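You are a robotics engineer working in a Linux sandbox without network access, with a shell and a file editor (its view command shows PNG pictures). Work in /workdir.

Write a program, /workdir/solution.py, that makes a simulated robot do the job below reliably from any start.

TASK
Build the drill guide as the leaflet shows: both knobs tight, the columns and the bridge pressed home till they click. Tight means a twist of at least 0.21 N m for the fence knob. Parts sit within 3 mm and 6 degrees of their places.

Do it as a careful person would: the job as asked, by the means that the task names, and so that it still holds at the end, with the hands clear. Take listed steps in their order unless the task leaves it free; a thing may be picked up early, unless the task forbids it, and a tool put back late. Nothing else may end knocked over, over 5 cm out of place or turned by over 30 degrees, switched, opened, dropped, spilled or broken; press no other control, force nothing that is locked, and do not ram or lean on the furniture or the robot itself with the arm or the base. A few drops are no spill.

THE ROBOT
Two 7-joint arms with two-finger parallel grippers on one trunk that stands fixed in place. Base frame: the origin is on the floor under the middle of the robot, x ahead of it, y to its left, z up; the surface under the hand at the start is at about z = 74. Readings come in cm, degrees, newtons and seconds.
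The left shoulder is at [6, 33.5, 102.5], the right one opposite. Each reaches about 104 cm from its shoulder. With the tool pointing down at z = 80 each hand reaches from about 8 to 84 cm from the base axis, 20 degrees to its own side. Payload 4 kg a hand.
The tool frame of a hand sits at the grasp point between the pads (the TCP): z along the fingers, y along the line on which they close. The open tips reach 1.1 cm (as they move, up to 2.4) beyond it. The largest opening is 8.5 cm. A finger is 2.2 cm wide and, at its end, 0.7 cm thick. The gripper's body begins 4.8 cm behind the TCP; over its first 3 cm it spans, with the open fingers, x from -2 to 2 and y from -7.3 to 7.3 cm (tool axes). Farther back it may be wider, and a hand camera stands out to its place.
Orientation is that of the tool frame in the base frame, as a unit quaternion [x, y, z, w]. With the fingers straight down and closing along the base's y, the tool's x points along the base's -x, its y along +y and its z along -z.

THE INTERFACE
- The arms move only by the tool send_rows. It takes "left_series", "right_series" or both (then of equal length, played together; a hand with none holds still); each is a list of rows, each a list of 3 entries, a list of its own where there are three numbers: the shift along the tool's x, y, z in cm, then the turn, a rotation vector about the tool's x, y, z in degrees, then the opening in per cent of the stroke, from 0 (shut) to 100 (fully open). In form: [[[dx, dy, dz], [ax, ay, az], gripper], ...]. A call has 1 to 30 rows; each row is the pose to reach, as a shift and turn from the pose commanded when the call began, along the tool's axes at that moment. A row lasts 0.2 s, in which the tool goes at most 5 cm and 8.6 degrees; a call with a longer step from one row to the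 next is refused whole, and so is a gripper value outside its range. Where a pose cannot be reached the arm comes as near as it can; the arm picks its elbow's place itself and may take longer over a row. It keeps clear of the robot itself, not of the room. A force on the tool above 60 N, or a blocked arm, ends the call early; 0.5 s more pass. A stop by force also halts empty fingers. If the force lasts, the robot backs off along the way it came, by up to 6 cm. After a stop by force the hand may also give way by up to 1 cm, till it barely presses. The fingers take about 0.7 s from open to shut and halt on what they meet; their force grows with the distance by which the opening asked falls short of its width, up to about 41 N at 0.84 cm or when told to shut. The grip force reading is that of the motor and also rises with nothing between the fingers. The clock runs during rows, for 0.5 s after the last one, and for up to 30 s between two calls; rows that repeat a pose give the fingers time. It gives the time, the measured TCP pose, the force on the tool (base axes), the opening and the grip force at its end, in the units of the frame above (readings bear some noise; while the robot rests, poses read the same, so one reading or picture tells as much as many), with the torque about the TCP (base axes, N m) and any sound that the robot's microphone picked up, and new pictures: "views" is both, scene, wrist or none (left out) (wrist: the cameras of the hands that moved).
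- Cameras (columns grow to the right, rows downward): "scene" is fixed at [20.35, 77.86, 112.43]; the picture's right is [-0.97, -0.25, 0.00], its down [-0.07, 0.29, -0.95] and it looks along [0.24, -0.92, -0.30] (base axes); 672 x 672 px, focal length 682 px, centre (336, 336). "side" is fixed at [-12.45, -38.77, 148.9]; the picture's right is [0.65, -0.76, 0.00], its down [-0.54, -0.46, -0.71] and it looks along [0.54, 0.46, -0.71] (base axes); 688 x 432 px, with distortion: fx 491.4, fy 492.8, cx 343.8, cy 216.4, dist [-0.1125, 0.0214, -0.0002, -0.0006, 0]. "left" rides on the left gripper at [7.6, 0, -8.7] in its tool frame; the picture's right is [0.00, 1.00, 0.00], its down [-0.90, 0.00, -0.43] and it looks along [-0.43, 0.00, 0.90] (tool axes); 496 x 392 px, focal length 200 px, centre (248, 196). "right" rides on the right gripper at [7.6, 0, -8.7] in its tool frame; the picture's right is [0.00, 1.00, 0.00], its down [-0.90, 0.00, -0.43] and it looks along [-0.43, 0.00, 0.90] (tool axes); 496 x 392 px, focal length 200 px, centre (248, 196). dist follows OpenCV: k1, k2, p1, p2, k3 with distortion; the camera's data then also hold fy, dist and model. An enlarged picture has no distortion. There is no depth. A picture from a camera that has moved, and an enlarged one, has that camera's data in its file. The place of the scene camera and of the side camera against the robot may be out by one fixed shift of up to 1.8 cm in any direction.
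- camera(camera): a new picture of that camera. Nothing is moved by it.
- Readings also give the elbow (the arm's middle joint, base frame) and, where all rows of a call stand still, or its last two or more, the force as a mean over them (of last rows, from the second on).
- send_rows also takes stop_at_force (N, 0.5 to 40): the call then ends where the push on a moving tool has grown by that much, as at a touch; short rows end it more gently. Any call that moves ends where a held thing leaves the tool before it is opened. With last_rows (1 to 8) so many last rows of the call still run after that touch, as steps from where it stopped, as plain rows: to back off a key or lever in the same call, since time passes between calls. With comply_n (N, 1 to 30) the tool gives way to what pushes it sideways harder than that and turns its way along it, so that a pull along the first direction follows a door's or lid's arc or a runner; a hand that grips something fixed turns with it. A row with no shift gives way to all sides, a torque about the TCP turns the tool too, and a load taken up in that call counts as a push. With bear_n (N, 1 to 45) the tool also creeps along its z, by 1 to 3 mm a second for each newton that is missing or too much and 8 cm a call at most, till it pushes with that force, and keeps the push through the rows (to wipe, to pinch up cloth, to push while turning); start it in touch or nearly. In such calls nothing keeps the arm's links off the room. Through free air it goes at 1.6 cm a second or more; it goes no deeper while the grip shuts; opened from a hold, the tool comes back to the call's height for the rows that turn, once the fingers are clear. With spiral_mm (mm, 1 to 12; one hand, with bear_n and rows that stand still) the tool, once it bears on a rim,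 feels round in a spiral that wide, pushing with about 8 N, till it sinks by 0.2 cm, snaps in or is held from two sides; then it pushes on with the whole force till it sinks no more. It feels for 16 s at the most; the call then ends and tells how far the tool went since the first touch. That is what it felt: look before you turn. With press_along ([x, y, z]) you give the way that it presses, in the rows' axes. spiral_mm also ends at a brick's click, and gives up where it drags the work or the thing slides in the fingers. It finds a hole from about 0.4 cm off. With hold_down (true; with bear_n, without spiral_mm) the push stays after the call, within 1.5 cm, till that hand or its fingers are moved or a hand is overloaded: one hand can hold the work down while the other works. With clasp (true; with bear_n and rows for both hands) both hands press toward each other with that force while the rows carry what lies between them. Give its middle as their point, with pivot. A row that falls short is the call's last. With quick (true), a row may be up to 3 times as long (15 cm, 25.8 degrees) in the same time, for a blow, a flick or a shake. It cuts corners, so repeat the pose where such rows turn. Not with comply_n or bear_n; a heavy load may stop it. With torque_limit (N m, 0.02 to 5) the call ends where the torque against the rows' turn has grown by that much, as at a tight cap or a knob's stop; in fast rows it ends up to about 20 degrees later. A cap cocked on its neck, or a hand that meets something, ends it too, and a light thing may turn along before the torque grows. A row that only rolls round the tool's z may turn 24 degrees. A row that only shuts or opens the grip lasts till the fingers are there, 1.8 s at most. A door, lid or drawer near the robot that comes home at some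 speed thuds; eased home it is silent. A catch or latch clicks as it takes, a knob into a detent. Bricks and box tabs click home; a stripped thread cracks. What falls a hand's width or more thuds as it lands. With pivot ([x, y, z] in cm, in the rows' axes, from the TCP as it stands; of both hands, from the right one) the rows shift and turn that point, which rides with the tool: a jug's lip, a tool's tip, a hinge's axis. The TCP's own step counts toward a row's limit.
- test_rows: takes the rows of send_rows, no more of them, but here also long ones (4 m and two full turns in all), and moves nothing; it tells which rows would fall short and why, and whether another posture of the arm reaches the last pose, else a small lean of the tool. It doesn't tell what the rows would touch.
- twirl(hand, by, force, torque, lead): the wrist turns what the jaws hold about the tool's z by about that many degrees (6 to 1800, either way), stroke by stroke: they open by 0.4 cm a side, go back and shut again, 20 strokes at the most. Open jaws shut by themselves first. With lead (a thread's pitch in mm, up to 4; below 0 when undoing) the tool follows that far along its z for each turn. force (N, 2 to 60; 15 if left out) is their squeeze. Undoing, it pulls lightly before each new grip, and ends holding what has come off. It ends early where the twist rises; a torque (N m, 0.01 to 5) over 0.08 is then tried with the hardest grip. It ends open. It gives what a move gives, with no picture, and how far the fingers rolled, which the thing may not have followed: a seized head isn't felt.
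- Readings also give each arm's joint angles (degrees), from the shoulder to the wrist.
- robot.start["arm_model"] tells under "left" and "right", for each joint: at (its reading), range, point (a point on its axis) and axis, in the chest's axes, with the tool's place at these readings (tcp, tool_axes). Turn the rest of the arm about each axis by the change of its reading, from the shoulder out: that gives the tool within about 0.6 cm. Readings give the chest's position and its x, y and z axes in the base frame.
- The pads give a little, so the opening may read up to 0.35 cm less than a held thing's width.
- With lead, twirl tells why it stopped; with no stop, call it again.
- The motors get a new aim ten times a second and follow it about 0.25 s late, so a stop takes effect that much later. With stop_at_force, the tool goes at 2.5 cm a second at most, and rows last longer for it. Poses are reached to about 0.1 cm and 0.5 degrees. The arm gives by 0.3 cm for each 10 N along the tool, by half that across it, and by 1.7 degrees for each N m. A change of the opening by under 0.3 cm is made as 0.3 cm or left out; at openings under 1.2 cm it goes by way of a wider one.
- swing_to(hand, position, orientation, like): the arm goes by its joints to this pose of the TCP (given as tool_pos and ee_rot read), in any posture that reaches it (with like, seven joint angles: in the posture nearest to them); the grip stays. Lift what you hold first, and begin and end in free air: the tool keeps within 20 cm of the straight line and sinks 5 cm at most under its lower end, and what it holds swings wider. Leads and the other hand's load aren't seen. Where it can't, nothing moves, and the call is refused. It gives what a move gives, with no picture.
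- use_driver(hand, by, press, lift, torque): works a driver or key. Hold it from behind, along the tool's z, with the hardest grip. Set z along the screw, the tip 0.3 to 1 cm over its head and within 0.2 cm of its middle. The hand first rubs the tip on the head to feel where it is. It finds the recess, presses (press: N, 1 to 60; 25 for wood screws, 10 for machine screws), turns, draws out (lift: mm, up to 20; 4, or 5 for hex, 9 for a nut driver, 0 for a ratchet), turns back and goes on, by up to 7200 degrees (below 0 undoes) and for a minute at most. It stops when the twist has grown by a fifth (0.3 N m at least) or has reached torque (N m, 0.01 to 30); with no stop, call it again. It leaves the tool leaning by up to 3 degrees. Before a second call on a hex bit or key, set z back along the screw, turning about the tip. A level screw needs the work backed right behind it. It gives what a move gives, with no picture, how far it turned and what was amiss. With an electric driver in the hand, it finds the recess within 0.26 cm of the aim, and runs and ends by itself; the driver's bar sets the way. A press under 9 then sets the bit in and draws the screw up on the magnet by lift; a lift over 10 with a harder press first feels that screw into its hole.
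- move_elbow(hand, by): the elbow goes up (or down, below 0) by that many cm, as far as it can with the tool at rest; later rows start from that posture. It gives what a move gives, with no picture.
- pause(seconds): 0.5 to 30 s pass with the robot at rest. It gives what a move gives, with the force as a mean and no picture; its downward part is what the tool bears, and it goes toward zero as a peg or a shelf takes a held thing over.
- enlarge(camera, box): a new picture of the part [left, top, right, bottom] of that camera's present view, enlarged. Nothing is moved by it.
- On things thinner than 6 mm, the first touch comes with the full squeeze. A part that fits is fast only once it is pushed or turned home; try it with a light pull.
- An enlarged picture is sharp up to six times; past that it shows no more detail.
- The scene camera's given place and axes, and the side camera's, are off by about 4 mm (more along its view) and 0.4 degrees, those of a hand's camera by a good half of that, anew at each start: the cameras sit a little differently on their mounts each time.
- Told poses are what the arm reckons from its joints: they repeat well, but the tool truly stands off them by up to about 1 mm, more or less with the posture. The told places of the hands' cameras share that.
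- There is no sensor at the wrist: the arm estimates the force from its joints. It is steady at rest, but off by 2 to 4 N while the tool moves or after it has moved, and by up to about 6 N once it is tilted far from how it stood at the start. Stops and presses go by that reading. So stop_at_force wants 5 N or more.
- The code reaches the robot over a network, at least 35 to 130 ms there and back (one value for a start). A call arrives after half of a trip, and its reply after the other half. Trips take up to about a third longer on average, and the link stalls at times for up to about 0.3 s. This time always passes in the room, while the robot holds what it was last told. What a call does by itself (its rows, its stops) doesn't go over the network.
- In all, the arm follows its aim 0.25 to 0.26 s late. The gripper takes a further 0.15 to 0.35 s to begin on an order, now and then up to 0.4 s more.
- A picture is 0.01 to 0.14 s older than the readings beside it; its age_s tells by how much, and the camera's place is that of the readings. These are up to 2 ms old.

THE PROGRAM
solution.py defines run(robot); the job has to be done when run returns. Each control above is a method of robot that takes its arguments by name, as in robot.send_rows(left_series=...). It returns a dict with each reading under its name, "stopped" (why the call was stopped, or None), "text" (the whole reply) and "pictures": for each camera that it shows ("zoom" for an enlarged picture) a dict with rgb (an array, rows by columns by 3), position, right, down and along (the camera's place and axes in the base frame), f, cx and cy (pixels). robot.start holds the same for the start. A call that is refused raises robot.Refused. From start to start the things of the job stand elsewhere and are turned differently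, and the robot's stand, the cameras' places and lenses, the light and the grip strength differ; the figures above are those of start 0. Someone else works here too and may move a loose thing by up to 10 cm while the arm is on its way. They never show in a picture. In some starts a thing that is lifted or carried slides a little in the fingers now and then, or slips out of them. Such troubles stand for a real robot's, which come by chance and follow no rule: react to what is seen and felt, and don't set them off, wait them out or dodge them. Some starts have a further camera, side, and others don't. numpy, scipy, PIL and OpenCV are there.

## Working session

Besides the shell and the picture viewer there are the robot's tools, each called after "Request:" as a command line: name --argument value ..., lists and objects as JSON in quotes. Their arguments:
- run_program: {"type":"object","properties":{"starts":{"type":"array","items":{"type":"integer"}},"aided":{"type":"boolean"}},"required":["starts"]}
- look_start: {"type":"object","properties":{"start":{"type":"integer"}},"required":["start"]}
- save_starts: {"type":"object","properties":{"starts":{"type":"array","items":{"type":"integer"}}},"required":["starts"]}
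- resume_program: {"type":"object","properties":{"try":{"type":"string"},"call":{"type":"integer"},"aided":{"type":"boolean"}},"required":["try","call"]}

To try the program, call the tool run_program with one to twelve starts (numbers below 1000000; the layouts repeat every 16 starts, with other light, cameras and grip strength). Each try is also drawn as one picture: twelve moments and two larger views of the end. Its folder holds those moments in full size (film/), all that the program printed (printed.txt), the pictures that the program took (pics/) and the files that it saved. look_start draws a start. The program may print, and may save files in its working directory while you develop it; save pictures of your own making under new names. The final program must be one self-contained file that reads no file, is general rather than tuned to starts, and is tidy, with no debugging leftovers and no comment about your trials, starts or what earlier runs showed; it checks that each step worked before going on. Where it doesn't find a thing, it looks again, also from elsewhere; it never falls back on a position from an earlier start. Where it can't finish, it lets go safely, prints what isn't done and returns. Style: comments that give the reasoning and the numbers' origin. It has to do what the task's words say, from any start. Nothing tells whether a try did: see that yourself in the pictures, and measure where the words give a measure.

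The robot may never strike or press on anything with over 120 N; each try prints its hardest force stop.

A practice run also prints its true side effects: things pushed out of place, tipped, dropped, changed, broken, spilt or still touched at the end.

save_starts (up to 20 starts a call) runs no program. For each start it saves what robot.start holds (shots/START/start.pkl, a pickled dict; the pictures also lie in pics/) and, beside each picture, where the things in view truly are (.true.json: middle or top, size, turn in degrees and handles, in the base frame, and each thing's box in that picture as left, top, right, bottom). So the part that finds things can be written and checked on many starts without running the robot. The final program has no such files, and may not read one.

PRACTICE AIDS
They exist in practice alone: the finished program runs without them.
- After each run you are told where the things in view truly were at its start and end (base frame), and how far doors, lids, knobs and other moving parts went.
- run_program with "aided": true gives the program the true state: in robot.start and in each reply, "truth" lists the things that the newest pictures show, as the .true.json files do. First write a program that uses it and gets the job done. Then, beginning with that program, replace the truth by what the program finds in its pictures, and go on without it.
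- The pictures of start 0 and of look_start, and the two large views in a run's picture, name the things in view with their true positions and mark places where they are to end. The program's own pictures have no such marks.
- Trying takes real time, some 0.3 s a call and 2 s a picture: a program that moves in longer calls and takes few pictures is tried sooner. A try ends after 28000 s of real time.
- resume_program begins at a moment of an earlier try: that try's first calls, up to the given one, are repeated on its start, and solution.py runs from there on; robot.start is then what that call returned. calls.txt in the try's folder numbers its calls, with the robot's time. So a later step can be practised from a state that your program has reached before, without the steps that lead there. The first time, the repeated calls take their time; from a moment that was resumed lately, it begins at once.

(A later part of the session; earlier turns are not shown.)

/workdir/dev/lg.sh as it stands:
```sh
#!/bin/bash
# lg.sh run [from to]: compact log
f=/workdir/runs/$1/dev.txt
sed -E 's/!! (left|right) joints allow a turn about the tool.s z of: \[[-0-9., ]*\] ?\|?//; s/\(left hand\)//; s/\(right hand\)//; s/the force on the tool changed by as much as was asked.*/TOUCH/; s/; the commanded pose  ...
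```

```bash
cd /workdir/dev; ./lg.sh 031_start106 0 2000 | grep -v " \. [lr] " | awk '/>> do spring seat/{f=1} />> do spring $/{f=0} f' | grep -v -E "measure_guide|>> (recover|find_guide)|play_of" | cut -c1-170 | head -48; grep -m1 -A18 " survey " ../runs/031_start106/dev.txt | grep -E "seat|ring|knob"
```

```text
 407 817.1 >> do spring seat
 411 825.1 inspect spring seat [-7.16 14.91 0.5 ] tilt 0 yaw -7 score 0.79 ERR [-0.05 0.04 -0.02] tilt 0/0 from [-7.12 14.91 0.56] 0.66 
 411 825.1 plan_for left True cost 2.0 gap 0.80 drop 7.2 lean 10 10 held [ 0. -0. 2.13] goal [ 1.53 -5.5 3.79] 0 (19s)
 413 849.6 fit take 1 shift [-0.02 -0.03 -0.01] turn [ 0.04 0.04 -0. ] support 0.14 ERR [-5.36 0.41 -0.02] tilt 0/0
 413 849.6 scored take 1 0.00 shift [-0.02 -0.03 -0.01] turn 0.1 ERR [-5.36 0.41 -0.02] tilt 0/0
 413 849.6 TROUBLE take the spring seat is no longer where it was seen 
 421 865.5 inspect spring seat [-5.81 19.35 0.97] tilt 20 yaw 87 score 0.14 ERR [-4. 4.88 0.45] tilt 20/0 from [-7.16 14.91 0.5 ] 0.79 
 427 880.6 inspect spring seat [-5.76 19.94 0.59] tilt 5 yaw 3 score 0.37 ERR [-3.95 5.47 0.07] tilt 5/0 from [-5.81 19.35 0.97] 0.14 
 427 880.6 plan_for left True cost 5.1 gap 0.30 drop 7.1 lean 4 7 held [0. 0. 2.13] goal [ 1.5 -5.49 3.8 ] 0 
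 430 892.8 fit take 1 shift [-0.01 -0.06 0. ] turn [-0. -0.01 -0. ] support 0.41 ERR [-3.96 5.42 0.08] tilt 5/0
 430 892.8 scored take 1 0.22 shift [-0.01 -0.06 0. ] turn 0.0 ERR [-3.96 5.42 0.08] tilt 5/0
 430 892.8 fit take 4 shift [-0. -0.02 -0. ] turn [0.04 0.11 0.02] support 0.42 ERR [-3.96 5.46 0.07] tilt 5/0
 434 898.7 DROP spring seat [-0.91 3.09 23.35]
 438 905.4 TROUBLE travel the spring seat has left the fingers 
 446 921.3 inspect spring seat [-1.51 2.73 2.11] tilt 23 yaw 81 score 0.15 ERR [ 0.3 -11.74 1.59] tilt 23/0 from [-0.9 3. 0.57] 1.00 (3s)
 452 937.8 inspect spring seat [-1.64 3.38 1.93] tilt 5 yaw 68 score 0.33 ERR [ 0.17 -11.08 1.41] tilt 5/0 from [-1.51 2.73 2.11] 0.15 (6s)
 452 937.8 plan_for right True cost 5.3 gap 0.30 drop 7.1 lean 7 3 held [-0. 0. 2.13] goal [ 1.52 -5.49 3.81] 0 (20s)
 455 972.9 fit take 1 shift [ 0.01 -0.03 -0. ] turn [-0.02 0.03 -0. ] support 0.46 ERR [ 0.18 -11.11 1.4 ] tilt 5/0
 455 972.9 scored take 1 0.45 shift [ 0.01 -0.03 -0. ] turn 0.0 ERR [ 0.18 -11.11 1.4 ] tilt 5/0
 455 972.9 fit take 1 shift [ 0.01 -0.02 -0. ] turn [-0. 0.02 -0. ] support 0.45 ERR [ 0.18 -11.11 1.41] tilt 5/0
 463 985.7 fit measure_hold 2 shift [0.06 0.03 0.01] turn [ 0.01 0.26 -0. ] support 0.31 ERR [ 3.43 -19.93 19.11] tilt 0/0
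 463 985.7 fit measure_hold 2 shift [-0.04 0.02 0.31] turn [ 0.11 11.6 -0.04] support 0.59 ERR [ 3.43 -20.01 18.81] tilt 11/0
 471 993.9 fit measure_hold 2 shift [-0.01 0.01 0. ] turn [ 0.11 -0.09 -0.04] support 0.58 ERR [ 3.41 -20.06 19.03] tilt 0/0
 471 993.9 fit measure_hold 2 shift [-0.02 0.01 0.02] turn [ 0.11 -0.17 -0.04] support 0.58 ERR [ 3.41 -20.07 19.02] tilt 0/0
 478 1000.5 fit measure_hold 2 shift [-0.01 0.04 0. ] turn [ 0.09 -0.1 -0.03] support 0.57 ERR [ 3.3 -20.01 19.1 ] tilt 0/0
 478 1000.5 fit measure_hold 2 shift [-0.02 0.04 0.02] turn [ 0.1 -0.19 -0.03] support 0.57 ERR [ 3.3 -20.02 19.09] tilt 0/0
 485 1012.6 scored sits 1 0.29 shift [ 0.04 -0.08 0.14] turn 1.7 ERR [ 3.38 -20.08 3.93] tilt 2/0
 491 1023.3 scored sits 3 0.24 shift [0.02 0.02 0.29] turn 2.0 ERR [ 3.36 -19.99 4.08] tilt 2/0
 491 1023.3 sits spring seat False 
 495 1030.5 inspect spring seat [ 1.52 -5.48 4.53] tilt 5 yaw -13 score 0.35 ERR [ 3.33 -19.94 4.01] tilt 5/0 from [ 1.53 -5.54 4.3 ] 1.00 
 501 1042.9 inspect spring seat [ 1.62 -5.53 4.56] tilt 5 yaw 16 score 0.34 ERR [ 3.43 -20. 4.04] tilt 5/0 from [ 1.52 -5.48 4.53] 0.35 (3s)
 503 1047.5 scored sits 1 0.34 shift [-0.05 0.12 -0.1 ] turn 3.6 ERR [ 3.26 -19.88 3.69] tilt 4/0
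 509 1057.8 scored sits 3 0.28 shift [0.08 0.03 0.25] turn 2.1 ERR [ 3.4 -19.97 4.03] tilt 2/0
 509 1057.8 sits spring seat False 
 513 1065.2 inspect spring seat [ 1.5 -5.48 4.54] tilt 5 yaw -12 score 0.37 ERR [ 3.31 -19.95 4.02] tilt 5/0 from [ 1.51 -5.53 4.31] 0.34 
 519 1077.2 inspect spring seat [ 1.54 -5.56 4.53] tilt 1 yaw -12 score 0.36 ERR [ 3.35 -20.02 4.01] tilt 1/0 from [ 1.5 -5.48 4.54] 0.37 (4s)
 521 1083.3 scored sits 1 0.36 shift [-0. 0.1 -0. ] turn 2.7 ERR [ 3.31 -19.87 3.78] tilt 3/0
 521 1083.3 sits spring seat True 
 521 1083.3 >> do spring seat
 526 1096.3 inspect spring seat [ 8.36 14.32 0.5 ] tilt 0 yaw 8 score 0.69 ERR [-0.03 0.05 -0.02] tilt 0/0 from [ 8.4 14.36 0.48] 0.58 
 526 1096.3 plan_for left True cost 2.0 gap 0.80 drop 7.2 lean 0 0 held [0. 0. 1.97] goal [1.41 5.5 3.81] 0 
 528 1099.7 fit take 1 shift [-0.02 0.01 0. ] turn [-0.43 -0. 0. ] support 0.68 ERR [-0.05 0.06 -0.02] tilt 0/0
 528 1099.7 fit take 3 shift [-0.01 0. 0.01] turn [-0.09 -0.2 0. ] support 0.65 ERR [-0.03 0.05 -0.01] tilt 0/0
 535 1109.0 fit measure_hold 2 shift [-0.05 0.03 -0.01] turn [ 0. 0.45 -0.01] support 0.74 ERR [ 0.01 0.1 -0.02] tilt 0/0
 535 1109.0 fit measure_hold 2 shift [-0.02 0.03 -0.05] turn [ 0. 0.93 -0.01] support 0.74 ERR [0. 0.07 0.02] tilt 1/0
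 542 1121.3 scored sits 1 0.65 shift [ 0.02 -0.01 -0.06] turn 1.2 ERR [ 0.02 0.11 -0.07] tilt 1/0
 542 1121.3 sits spring seat True 
 542 1121.3 >> do spring
        spring [ 1.64 22.    2.95] tilt 0 yaw -6 score 0.51 
        spring [-2.66 25.5   3.  ] tilt 0 yaw -4 score 0.50 
        stop ring [-5.74 19.9   0.68] tilt 0 yaw 10 score 0.74 
        knob [-19.66  -9.51   1.3 ] tilt 0 yaw 5 score 0.70 
        knob [-12.88 -12.12   1.29] tilt 0 yaw 5 score 0.68 
        spring seat [-7.12 14.91  0.56] tilt 0 yaw -7 score 0.66 
        spring seat [ 8.4  14.36  0.48] tilt 0 yaw 14 score 0.58 (72s)
```

```bash
cd /workdir/dev; ./lg.sh 031_start106 0 2000 | awk '/>> do carriage/{f=1} f' | grep -E -n -m3 -B7 -A3 "TROUBLE.*out of reach" | grep -v -E "fit |scored" | sed -E 's/F \[[^]]*\] Mz [-0-9.]* //' | cut -c1-200
```

```text
60- 639 1350.1 . l 6 [-11.05 -9.74 12.78] w 4.4 0.1 [-11, 52, -37, 126, 102, -35, 1] 
61- 640 1352.1 . l 6 [-9.34 -3.11 12.71] w 4.4 0.1 [-19, 45, -36, 126, 120, -36, 24] 
62- 641 1353.9 . l 6 [-7.66 3.5 13.19] w 4.4 0.1 [-26, 38, -37, 123, 139, -39, 47] 
63- 642 1355.8 . l 6 [-5.99 10.13 14.21] w 4.4 0.0 [-36, 35, -42, 119, 156, -44, 72] 
64- 643 1357.6 . l 6 [-4.21 16.69 16.83] w 4.4 0.0 [-39, 27, -39, 114, 163, -54, 108] 
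65- 644 1359.4 . l 6 [-2.52 23.29 19.53] w 4.4 0.0 [-43, 23, -39, 108, 171, -61, 144] 
66- 645 1361.2 . l 6 [-1.12 28.27 21.63] w 4.4 0.1 [-42, 21, -34, 102, 175, -66, 175] !! left hand out of reach, approached as far as the arm can: row 5 (row 5: joint 5, 7 at its end (1 is at the shou
67: 645 1362.8 TROUBLE travel the left hand stopped on its way (out of reach) 
68- 645 1362.8 >> recover
69- 645 1362.8 >> find_guide
70- 646 1362.8 . l 3 [-1.15 28.2 31.64] w 4.4 0.1 [32, 6, 41, 96, 175, -78, 173] 
--
106- 677 1432.6 . l 0 {'hand': 'left', 'by': 25} [-5.34 21.49 9.7 ] w 4.4 0.0 [43, 69, 102, 126, 114, -104, -175] !! left hand out of reach, approached as far as the arm can: row 1
107- 678 1433.5 . l 2 [-5.35 21.5 9.69] w 4.4 0.0 [43, 69, 102, 126, 114, -104, -175] 
108- 680 1434.5 . l 17 [-4.35 18.74 9.67] w 4.4 0.1 [65, 65, 90, 110, 131, -84, -98] 
109- 681 1438.7 . l 0 {'hand': 'left', 'by': 25} [-4.32 18.74 9.67] w 4.4 0.0 [35, 32, 23, 109, 174, -56, -149] !! left hand out of reach, approached as far as the arm can: row 1
110- 682 1441.8 . l 2 [-4.34 18.74 9.67] w 4.4 0.0 [35, 32, 23, 109, 174, -56, -149] 
111- 683 1442.8 inspect stop ring [-5.74 19.9 0.68] tilt 0 yaw 10 score 0.12 ERR [-7.23 25.43 -3.74] tilt 0/0 from [-5.74 19.9 0.68] 0.74 
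112- 684 1442.8 . l 18 [-5.09 23.06 22.02] w 4.4 0.1 [43, 62, 117, 114, 128, -117, -175] !! left hand out of reach, approached as far as the arm can: row 17 (row 17: joint 6, 7 at its end (1 is at the
113: 684 1447.2 TROUBLE travel the left hand stopped on its way (out of reach) 
114- 684 1447.2 >> recover
115- 684 1447.2 >> find_guide
116- 685 1447.2 . l 3 [-5.21 23.1 22.37] w 4.4 0.1 [43, 61, 118, 114, 128, -117, -175] !! left hand out of reach, approached as far as the arm can: row 1 (row 1: joint 6, 7 at its end (1 is at the sho
117- 686 1448.3 . l 8 [-5.21 23.15 22.49] w 4.4 0.0 [43, 61, 118, 114, 128, -117, -175] !! left hand out of reach, approached as far as the arm can: row 2 (row 2: joint 6, 7 at its end (1 is at the sh
118: 686 1449.4 TROUBLE travel the left hand stopped on its way (out of reach) 
119- 686 1449.4 >> overview
120- 687 1449.4 . l 3 [-5.33 23.18 22.88] w 4.4 0.1 [44, 61, 119, 114, 129, -117, -175] !! left hand out of reach, approached as far as the arm can: row 1 (row 1: joint 6, 7 at its end (1 is at the sh
121- 688 1450.2 . l 0 {'hand': 'left', 'position': [45.0, 50.0, 108.0], 'like': [0, 20, 0, 90, 0, 70, 45], 'orientation': [0.8191520442889917, -0.5735764363510462, 0.0, 0.0]} [ 2.46 42.93 32.83] w 4.4
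```

```bash
cd /workdir/dev; ./lg.sh 031_start106 624 640 | grep -v -E "fit |scored" | sed -E 's/F \[[^]]*\] Mz [-0-9.]* //' | cut -c1-150; echo ...;  ./lg.sh 031_start106 688 725 | grep -v -E "fit |scored|>>" | sed -E "s/F \[[^]]*\] Mz [-0-9.]* //; s/\{'hand.*'orient[^}]*\}/SWING/; s/!! .* hand out of reach, approached as far as the arm can:/OOR/" | cut -c1-170
```

```text
 624 1322.7 . l 1 [ -5.55 -11.77 4.24] w 3.56 35.4 [44, 41, -16, 100, 29, 39, 74] 
 625 1324.7 . l 2 [ -5.88 -11.74 6.24] w 3.56 35.6 [44, 39, -17, 100, 28, 42, 75] 
 625 1325.7 >> lay_down
 626 1325.7 . l 6 [ -6.61 -12.24 11.41] w 3.56 35.5 [43, 35, -18, 96, 21, 50, 76] 
 627 1327.7 . l 6 [ -7.91 -12.8 11.45] w 3.56 35.4 [41, 34, -19, 96, 15, 49, 71] 
 628 1329.5 . l 6 [ -9.19 -13.46 11.68] w 3.56 36.1 [37, 33, -21, 100, 9, 42, 69] 
 629 1331.3 . l 6 [-10.45 -14.09 11.92] w 3.56 35.4 [22, 32, -31, 109, -3, 29, 75] 
 630 1333.2 . l 6 [-11.84 -14.74 11.76] w 3.56 35.8 [-6, 51, -58, 121, -13, 8, 91] 
 631 1335.0 . l 5 [-12.55 -15.1 8.71] w 3.56 36.2 [-19, 84, -66, 124, -2, 0, 102] 
 632 1336.6 . l 0 {'hand': 'left', 'by': 25} [-12.66 -15.03 8.77] w 3.56 35.9 [-5, 64, -39, 125, 85, -33, 5] !! left hand out of reach, approached as 
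 633 1341.8 . l 2 [-12.59 -15.07 8.72] w 3.56 35.3 [-5, 64, -39, 124, 86, -33, 5] 
 635 1342.8 . l 2 [-12.58 -15. 8.75] w 3.56 35.6 [-4, 63, -39, 125, 85, -32, 6] 
 636 1344.0 . l 17 {'saf': 6.0} [-12.46 -15. 3.7 ] w 3.56 36.0 [-3, 71, -35, 122, 83, -33, 14] 
 637 1348.1 . l 1 [-12.49 -15.04 3.66] w 4.4 0.0 [-3, 71, -35, 122, 83, -33, 14] 
 638 1349.1 . l 2 [-11.8 -12.38 4.83] w 4.4 0.0 [-7, 69, -35, 123, 90, -34, 8] 
 639 1350.1 . l 6 [-11.05 -9.74 12.78] w 4.4 0.1 [-11, 52, -37, 126, 102, -35, 1] 
 640 1352.1 . l 6 [-9.34 -3.11 12.71] w 4.4 0.1 [-19, 45, -36, 126, 120, -36, 24] 
...
 688 1450.2 . l 0 SWING [ 2.46 42.93 32.83] w 4.4 0.1 [-41, 17, -25, 80, 7, 83, 86] 
 689 1465.9 . l 9 [-2.85 22.32 25.04] w 4.4 0.1 [-21, 9, -37, 107, 11, 65, 70] 
 693 1468.3 . l 14 [ 3.25 10.98 23.5 ] w 4.4 0.1 [9, 27, -21, 84, 12, 79, -32] 
 697 1472.2 . l 14 [-1.58 19.64 28.02] w 4.4 0.0 [-13, 7, -4, 105, -23, 70, -66] 
 701 1476.2 . l 22 [ 2.55 42.96 26.81] w 4.4 0.0 [-36, 18, -17, 90, 5, 72, 88] 
 702 1481.7 . r 13 [ -5.78 -22.4 25.04] w 5.04 0.0 [-1, 10, -45, 107, 19, 63, 38] 
 706 1484.9 . r 14 [ 3.35 -11.06 23.38] w 5.04 0.1 [25, 37, -22, 68, 13, 86, -46] 
 710 1488.8 . r 14 [ -3.09 -19.64 27.94] w 5.04 0.1 [4, 4, -11, 109, -23, 56, -89] 
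 714 1492.7 . r 24 [ 2.5 -57.05 26.74] w 5.04 0.1 [-32, 18, -11, 90, 3, 71, 90] 
 715 1502.4 . l 16 [-25.57 6.95 10.7 ] w 4.4 0.0 [40, 25, -48, 132, 36, 53, 5] 
 717 1506.8 . l 17 [-21.17 9.51 10.74] w 4.4 0.1 [12, 21, -26, 129, -2, 45, -36] 
 718 1511.0 inspect stop ring [-23.98 9.35 0.02] tilt 122 yaw -177 score 0.12 ERR [-25.47 14.89 -4.4 ] tilt 122/0 from [-23.98 9.35 0.02] 0.37 
 719 1511.0 . l 6 [-21.04 8.41 22.16] w 4.4 0.1 [12, 10, -31, 114, -2, 72, -23] 
 721 1513.2 . l 12 [-24.73 6.26 22.12] w 4.4 0.2 [28, 11, -49, 116, 16, 73, 15] 
 723 1516.5 . l 7 [-22.47 6.62 22.1 ] w 4.4 0.0 [22, 13, -39, 112, 8, 75, -5] 
 725 1518.8 . l 15 [ 2.56 43.01 26.84] w 4.4 0.0 [-30, 17, -9, 90, 3, 72, 90] 
```

```bash
cd /workdir/dev; ./lg.sh 031_start106 725 2000 | grep -v -E "fit |scored|>>" | sed -E "s/F \[[^]]*\] Mz [-0-9.]* //; s/\{'hand.*'orient[^}]*\}/SWING/; s/!! .* hand out of reach, approached as far as the arm can:/OOR/" | grep -m3 -B5 -A4 "TROUBLE" | cut -c1-190
```

```text
 725 1518.8 . l 15 [ 2.56 43.01 26.84] w 4.4 0.0 [-30, 17, -9, 90, 3, 72, 90] 
 726 1523.2 . r 28 [-21.94 19.17 13.11] w 5.04 0.0 [60, 54, -40, 62, 36, 74, 71] OOR row 24 (row 24: the arm would meet the other arm; short by 1.7 cm and 2.0 degrees) | right joints allow a
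 726 1528.9 TROUBLE travel the right hand stopped on its way (out of reach) 
 727 1528.9 . r 3 [-21.92 19.12 13.25] w 5.04 0.1 [60, 53, -40, 62, 35, 74, 71] OOR row 1 (row 1: the arm would meet the other arm; short by 3.2 cm and 1.0 degrees) | right joints allow a tu
 728 1530.0 . r 11 [-21.93 19.12 13.25] w 5.04 0.0 [60, 53, -40, 62, 35, 74, 71] OOR row 1 (row 1: the arm would meet the other arm; short by 0.9 cm and 0.0 degrees) | right joints allow a t
 728 1530.9 TROUBLE travel the right hand stopped on its way (out of reach) 
 729 1530.9 . r 3 [-21.93 19.12 13.24] w 5.04 0.1 [60, 53, -40, 62, 35, 74, 71] OOR row 1 (row 1: the arm would meet the other arm; short by 3.3 cm and 1.0 degrees) | right joints allow a tu
 730 1531.9 . r 12 [-21.92 19.12 13.24] w 5.04 0.0 [60, 53, -40, 62, 36, 74, 72] OOR row 1 (row 1: the arm would meet the other arm; short by 0.6 cm and 7.0 degrees) | right joints allow a t
 730 1533.0 TROUBLE travel the right hand stopped on its way (out of reach) 
 731 1533.0 . r 3 [-21.92 19.12 13.24] w 5.04 0.0 [60, 53, -40, 62, 36, 74, 72] OOR row 1 (row 1: the arm would meet the other arm; short by 3.3 cm and 1.0 degrees) | right joints allow a tu
 732 1534.2 . r 10 [-21.92 19.12 13.24] w 5.04 0.1 [60, 53, -40, 62, 36, 74, 72] OOR row 1 (row 1: the arm would meet the other arm; short by 1.3 cm and 0.0 degrees) | right joints allow a t
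 732 1535.1 TROUBLE travel the right hand stopped on its way (out of reach) 
 733 1535.1 . r 3 [-21.93 19.12 13.24] w 5.04 0.0 [60, 53, -40, 62, 36, 74, 72] OOR row 1 (row 1: the arm would meet the other arm; short by 3.3 cm and 1.0 degrees) | right joints allow a tu
```

```bash
cd /workdir/dev; cat x_unwind.py; cat dv.py | head -70; cat t43.py
```

```text
def _run(robot):
    job = Job(robot); h = job.hands[0]; job.bench.base = pose([52.5, 7, 75.2])
    job.bench.clutter[:] = 80
    _say(h.read('joint angles'), h.is_wound())
    job.travel(h, pose([45, 10, 100], aimed([0, 0, 0], 100)))
    _say(h.read('joint angles'), h.is_wound())
    job.park(h)
import pickle,sys,json,glob,time,os
for _f in ('a_geom','b_parts','c_fit','d_find','e_arm','f_plan','g_knob','g_job'):
    if os.path.exists(f'/workdir/dev/{_f}.py'): exec(compile(open(f'/workdir/dev/{_f}.py').read(),f'/workdir/dev/{_f}.py','exec'))
from meas import load,save,plane
np.set_printoptions(precision=2,suppress=True,linewidth=170)
def draw(view,items,scale=1,gamma=.75):
    im=cv2.resize((255*(view.rgb/255.)**gamma).astype(np.uint8),None,fx=scale,fy=scale,interpolation=cv2.INTER_CUBIC)
    for shape,T,*col in items:
        p=Edges(shape,T,view).points
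        for q in (view.project(apply(T,p))+.5)*scale-.5: cv2.circle(im,(int(q[0]*8),int(q[1]*8)),6,col[0] if col else (255,0,255),-1,cv2.LINE_AA,3)
    return im
def crop(view,items,centre,size,out=300):
    s=out/(size*view.scale(centre)); c=view.project(centre)
    M=np.array([[s,0,out/2-s*c[0]],[0,s,out/2-s*c[1]]])
    im=cv2.warpAffine((255*(view.rgb/255.)**.75).astype(np.uint8),M,(out,out),flags=cv2.INTER_CUBIC)
    for shape,T,*col in items:
        p=Edges(shape,T,view).points
        for q in view.project(apply(T,p))*s+M[:,2]: cv2.circle(im,(int(q[0]*8),int(q[1]*8)),6,col[0] if col else (255,0,255),-1,cv2.LINE_AA,3)
    return im
def pic_of(v): return dict(position=v.eye,right=v.frame[:3,0],down=v.frame[:3,1],along=v.frame[:3,2],f=v.f,cx=v.middle[0]+.5,cy=v.middle[1]+.5,rgb=v.rgb)
SURV={int(f.split('start')[1].split('/')[0]):f for f in glob.glob('/workdir/runs/01[345]_start*/log.pkl')}
NAMES={'drill bush':BUSH,'edge fence':FENCE,'spring seat':SEAT,'return spring':SPRING,'guide carriage':CARRIAGE,'depth stop':STOP,'stop ring':RING,'fence knob':KNOB,'guide column':COLUMN,'top bridge':BRIDGE}
def survey(n,cal=True):
    d=pickle.load(open(SURV[n],'rb')); lens={h:Lens() for h in('left','right')}
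    V={}
    for l in d['log']: V.setdefault(l['tag'],[]).append(View(l['pic'],lens[l['hand']]))
    B=min((np.array(t['centre']) for t in d['truth'] if t['name']=='guide column'),key=lambda c:c[1])-[9,18.5,0]; B[2]=75.2
    T=pose(B); f=f'/workdir/dev/cache/cal{n}.pkl'
    if cal:
        if not os.path.exists(f):
            T,s=calibrate(V['base']+V['close'],pose(B+[.3,-.3,0],rot_z(1.)),.003); pickle.dump((T,s,{h:lens[h].mount for h in lens}),open(f,'wb'))
        T,s,M=pickle.load(open(f,'rb'))
        for h in M: lens[h].mount=M[h]
        d['support']=s
    g=np.array([(x,y,0) for x in np.arange(-19,13,1.) for y in np.arange(-28,29,1.)])+B
    for l in lens.values():
        l.gains=(BOARD_RGB/np.median(np.vstack([sample(v.rgb,v.project(g)[v.inside(v.project(g))][None])[0] for v in V['survey'] if v.lens is l]),0)).astype(np.float32)
    d['B']=B; d['lens']=lens
    return d,V,T
def truth_err(kind,T,truth):
    best=None
    for t in truth:
        if NAMES.get(t['name']) is kind:
            pts=kind.shape.skin()[0]; c=apply(T,(pts.min(0)+pts.max(0))/2)
            e=c-np.array(t['centre'])
            if best is None or norm(e)<norm(best[0]): best=(e,t)
    if best is None: return False,'no truth'
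    e,t=best; a,b=tilt_of(T),t['tilt']
    if kind.reversible: a,b=min(a,180-a),min(b,180-b)
    ok=norm(e)<.6 and abs(a-b)<15 and (kind.round or abs(wrap(yaw_of(T)-t['yaw']-90))<10 or b>40)
    return ok,('OK ' if ok else '-- ')+'%s tilt %3.0f/%3d'%(e,a,b)+('' if kind.round else ' yaw %4.0f/%4.0f'%(yaw_of(T),wrap(t['yaw']+90)))
def bench_of(n):
    d,V,T=survey(n); views=V['survey']+V['start']
    b=Bench(74.); b.base=T; b.find_board(views); b.find_clutter(views)
    return d,V,b
def set_of(run):
    if isinstance(run,int):
        d,V,b=bench_of(run); return d['truth'],V['survey']+V['start'],b
    d=pickle.load(open('/workdir/dev/cache/S_%s.pkl'%run,'rb')); L=[Lens(),Lens()]
    for l,(m,g) in zip(L,d['lens']): l.mount,l.gains=m,g
    views=[View(v['pic'],L[v['hand']],[(gripper(8.5),v['tool'])]) for v in d['V']]
    b=Bench(74.); b.base=d['base']; b.find_board(views); b.find_clutter(views)
    return d['truth'],views,b
KINDS={k.name:k for k in sum(FAMILIES,[])}
def load_job(f):
    d=pickle.load(open(f,'rb'))
    class R: start=d['start']
    job=Job(R()); b=job.bench
    b.base,b.board,b.floor,b.clutter=d['base'],d['board'],d['floor'],d['clutter']
    b.fixed=[(globals()[n],T) for n,T in d['fixed']]; b.loose=[Part(KINDS[n],T,s) for n,T,s in d['loose']]; b.built=[(KINDS[n],T) for n,T in d['built']]
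from dv import *
want={}
for a in sys.argv[1:]:
    run,i=a.split(':'); want[run]=[int(x) for x in i.split(',')]
for run in want:
  for j,(c,b,V) in enumerate(drop_cases('027_start'+run)):
    if j not in want[run]: continue
    t0=time.process_time()
    if c['what']=='inspect':
        kind=KINDS[c['kind']]; m=apply(c['suspect'],kind.middle)
        P=Search(b,kind,V,Grid(m-kind.radius-3,m+kind.radius+3,0.2)).places(likely=[c['suspect']])
    else:
        kind=KINDS[c['kind'][0]]
        P=Search(b,kind,V,Grid(b.board[:2,3]-[24,38],b.board[:2,3]+[33,42],0.3)).places(b.missing(kind))
    print(run,j,c['what'],kind.name,len(V),'%.0fs'%(time.process_time()-t0),flush=True)
    for p in P[:3]: print('     %.2f'%p.score,p.middle-b.base[:3,3],truth_err(kind,p.T,c['truth'])[1])
```

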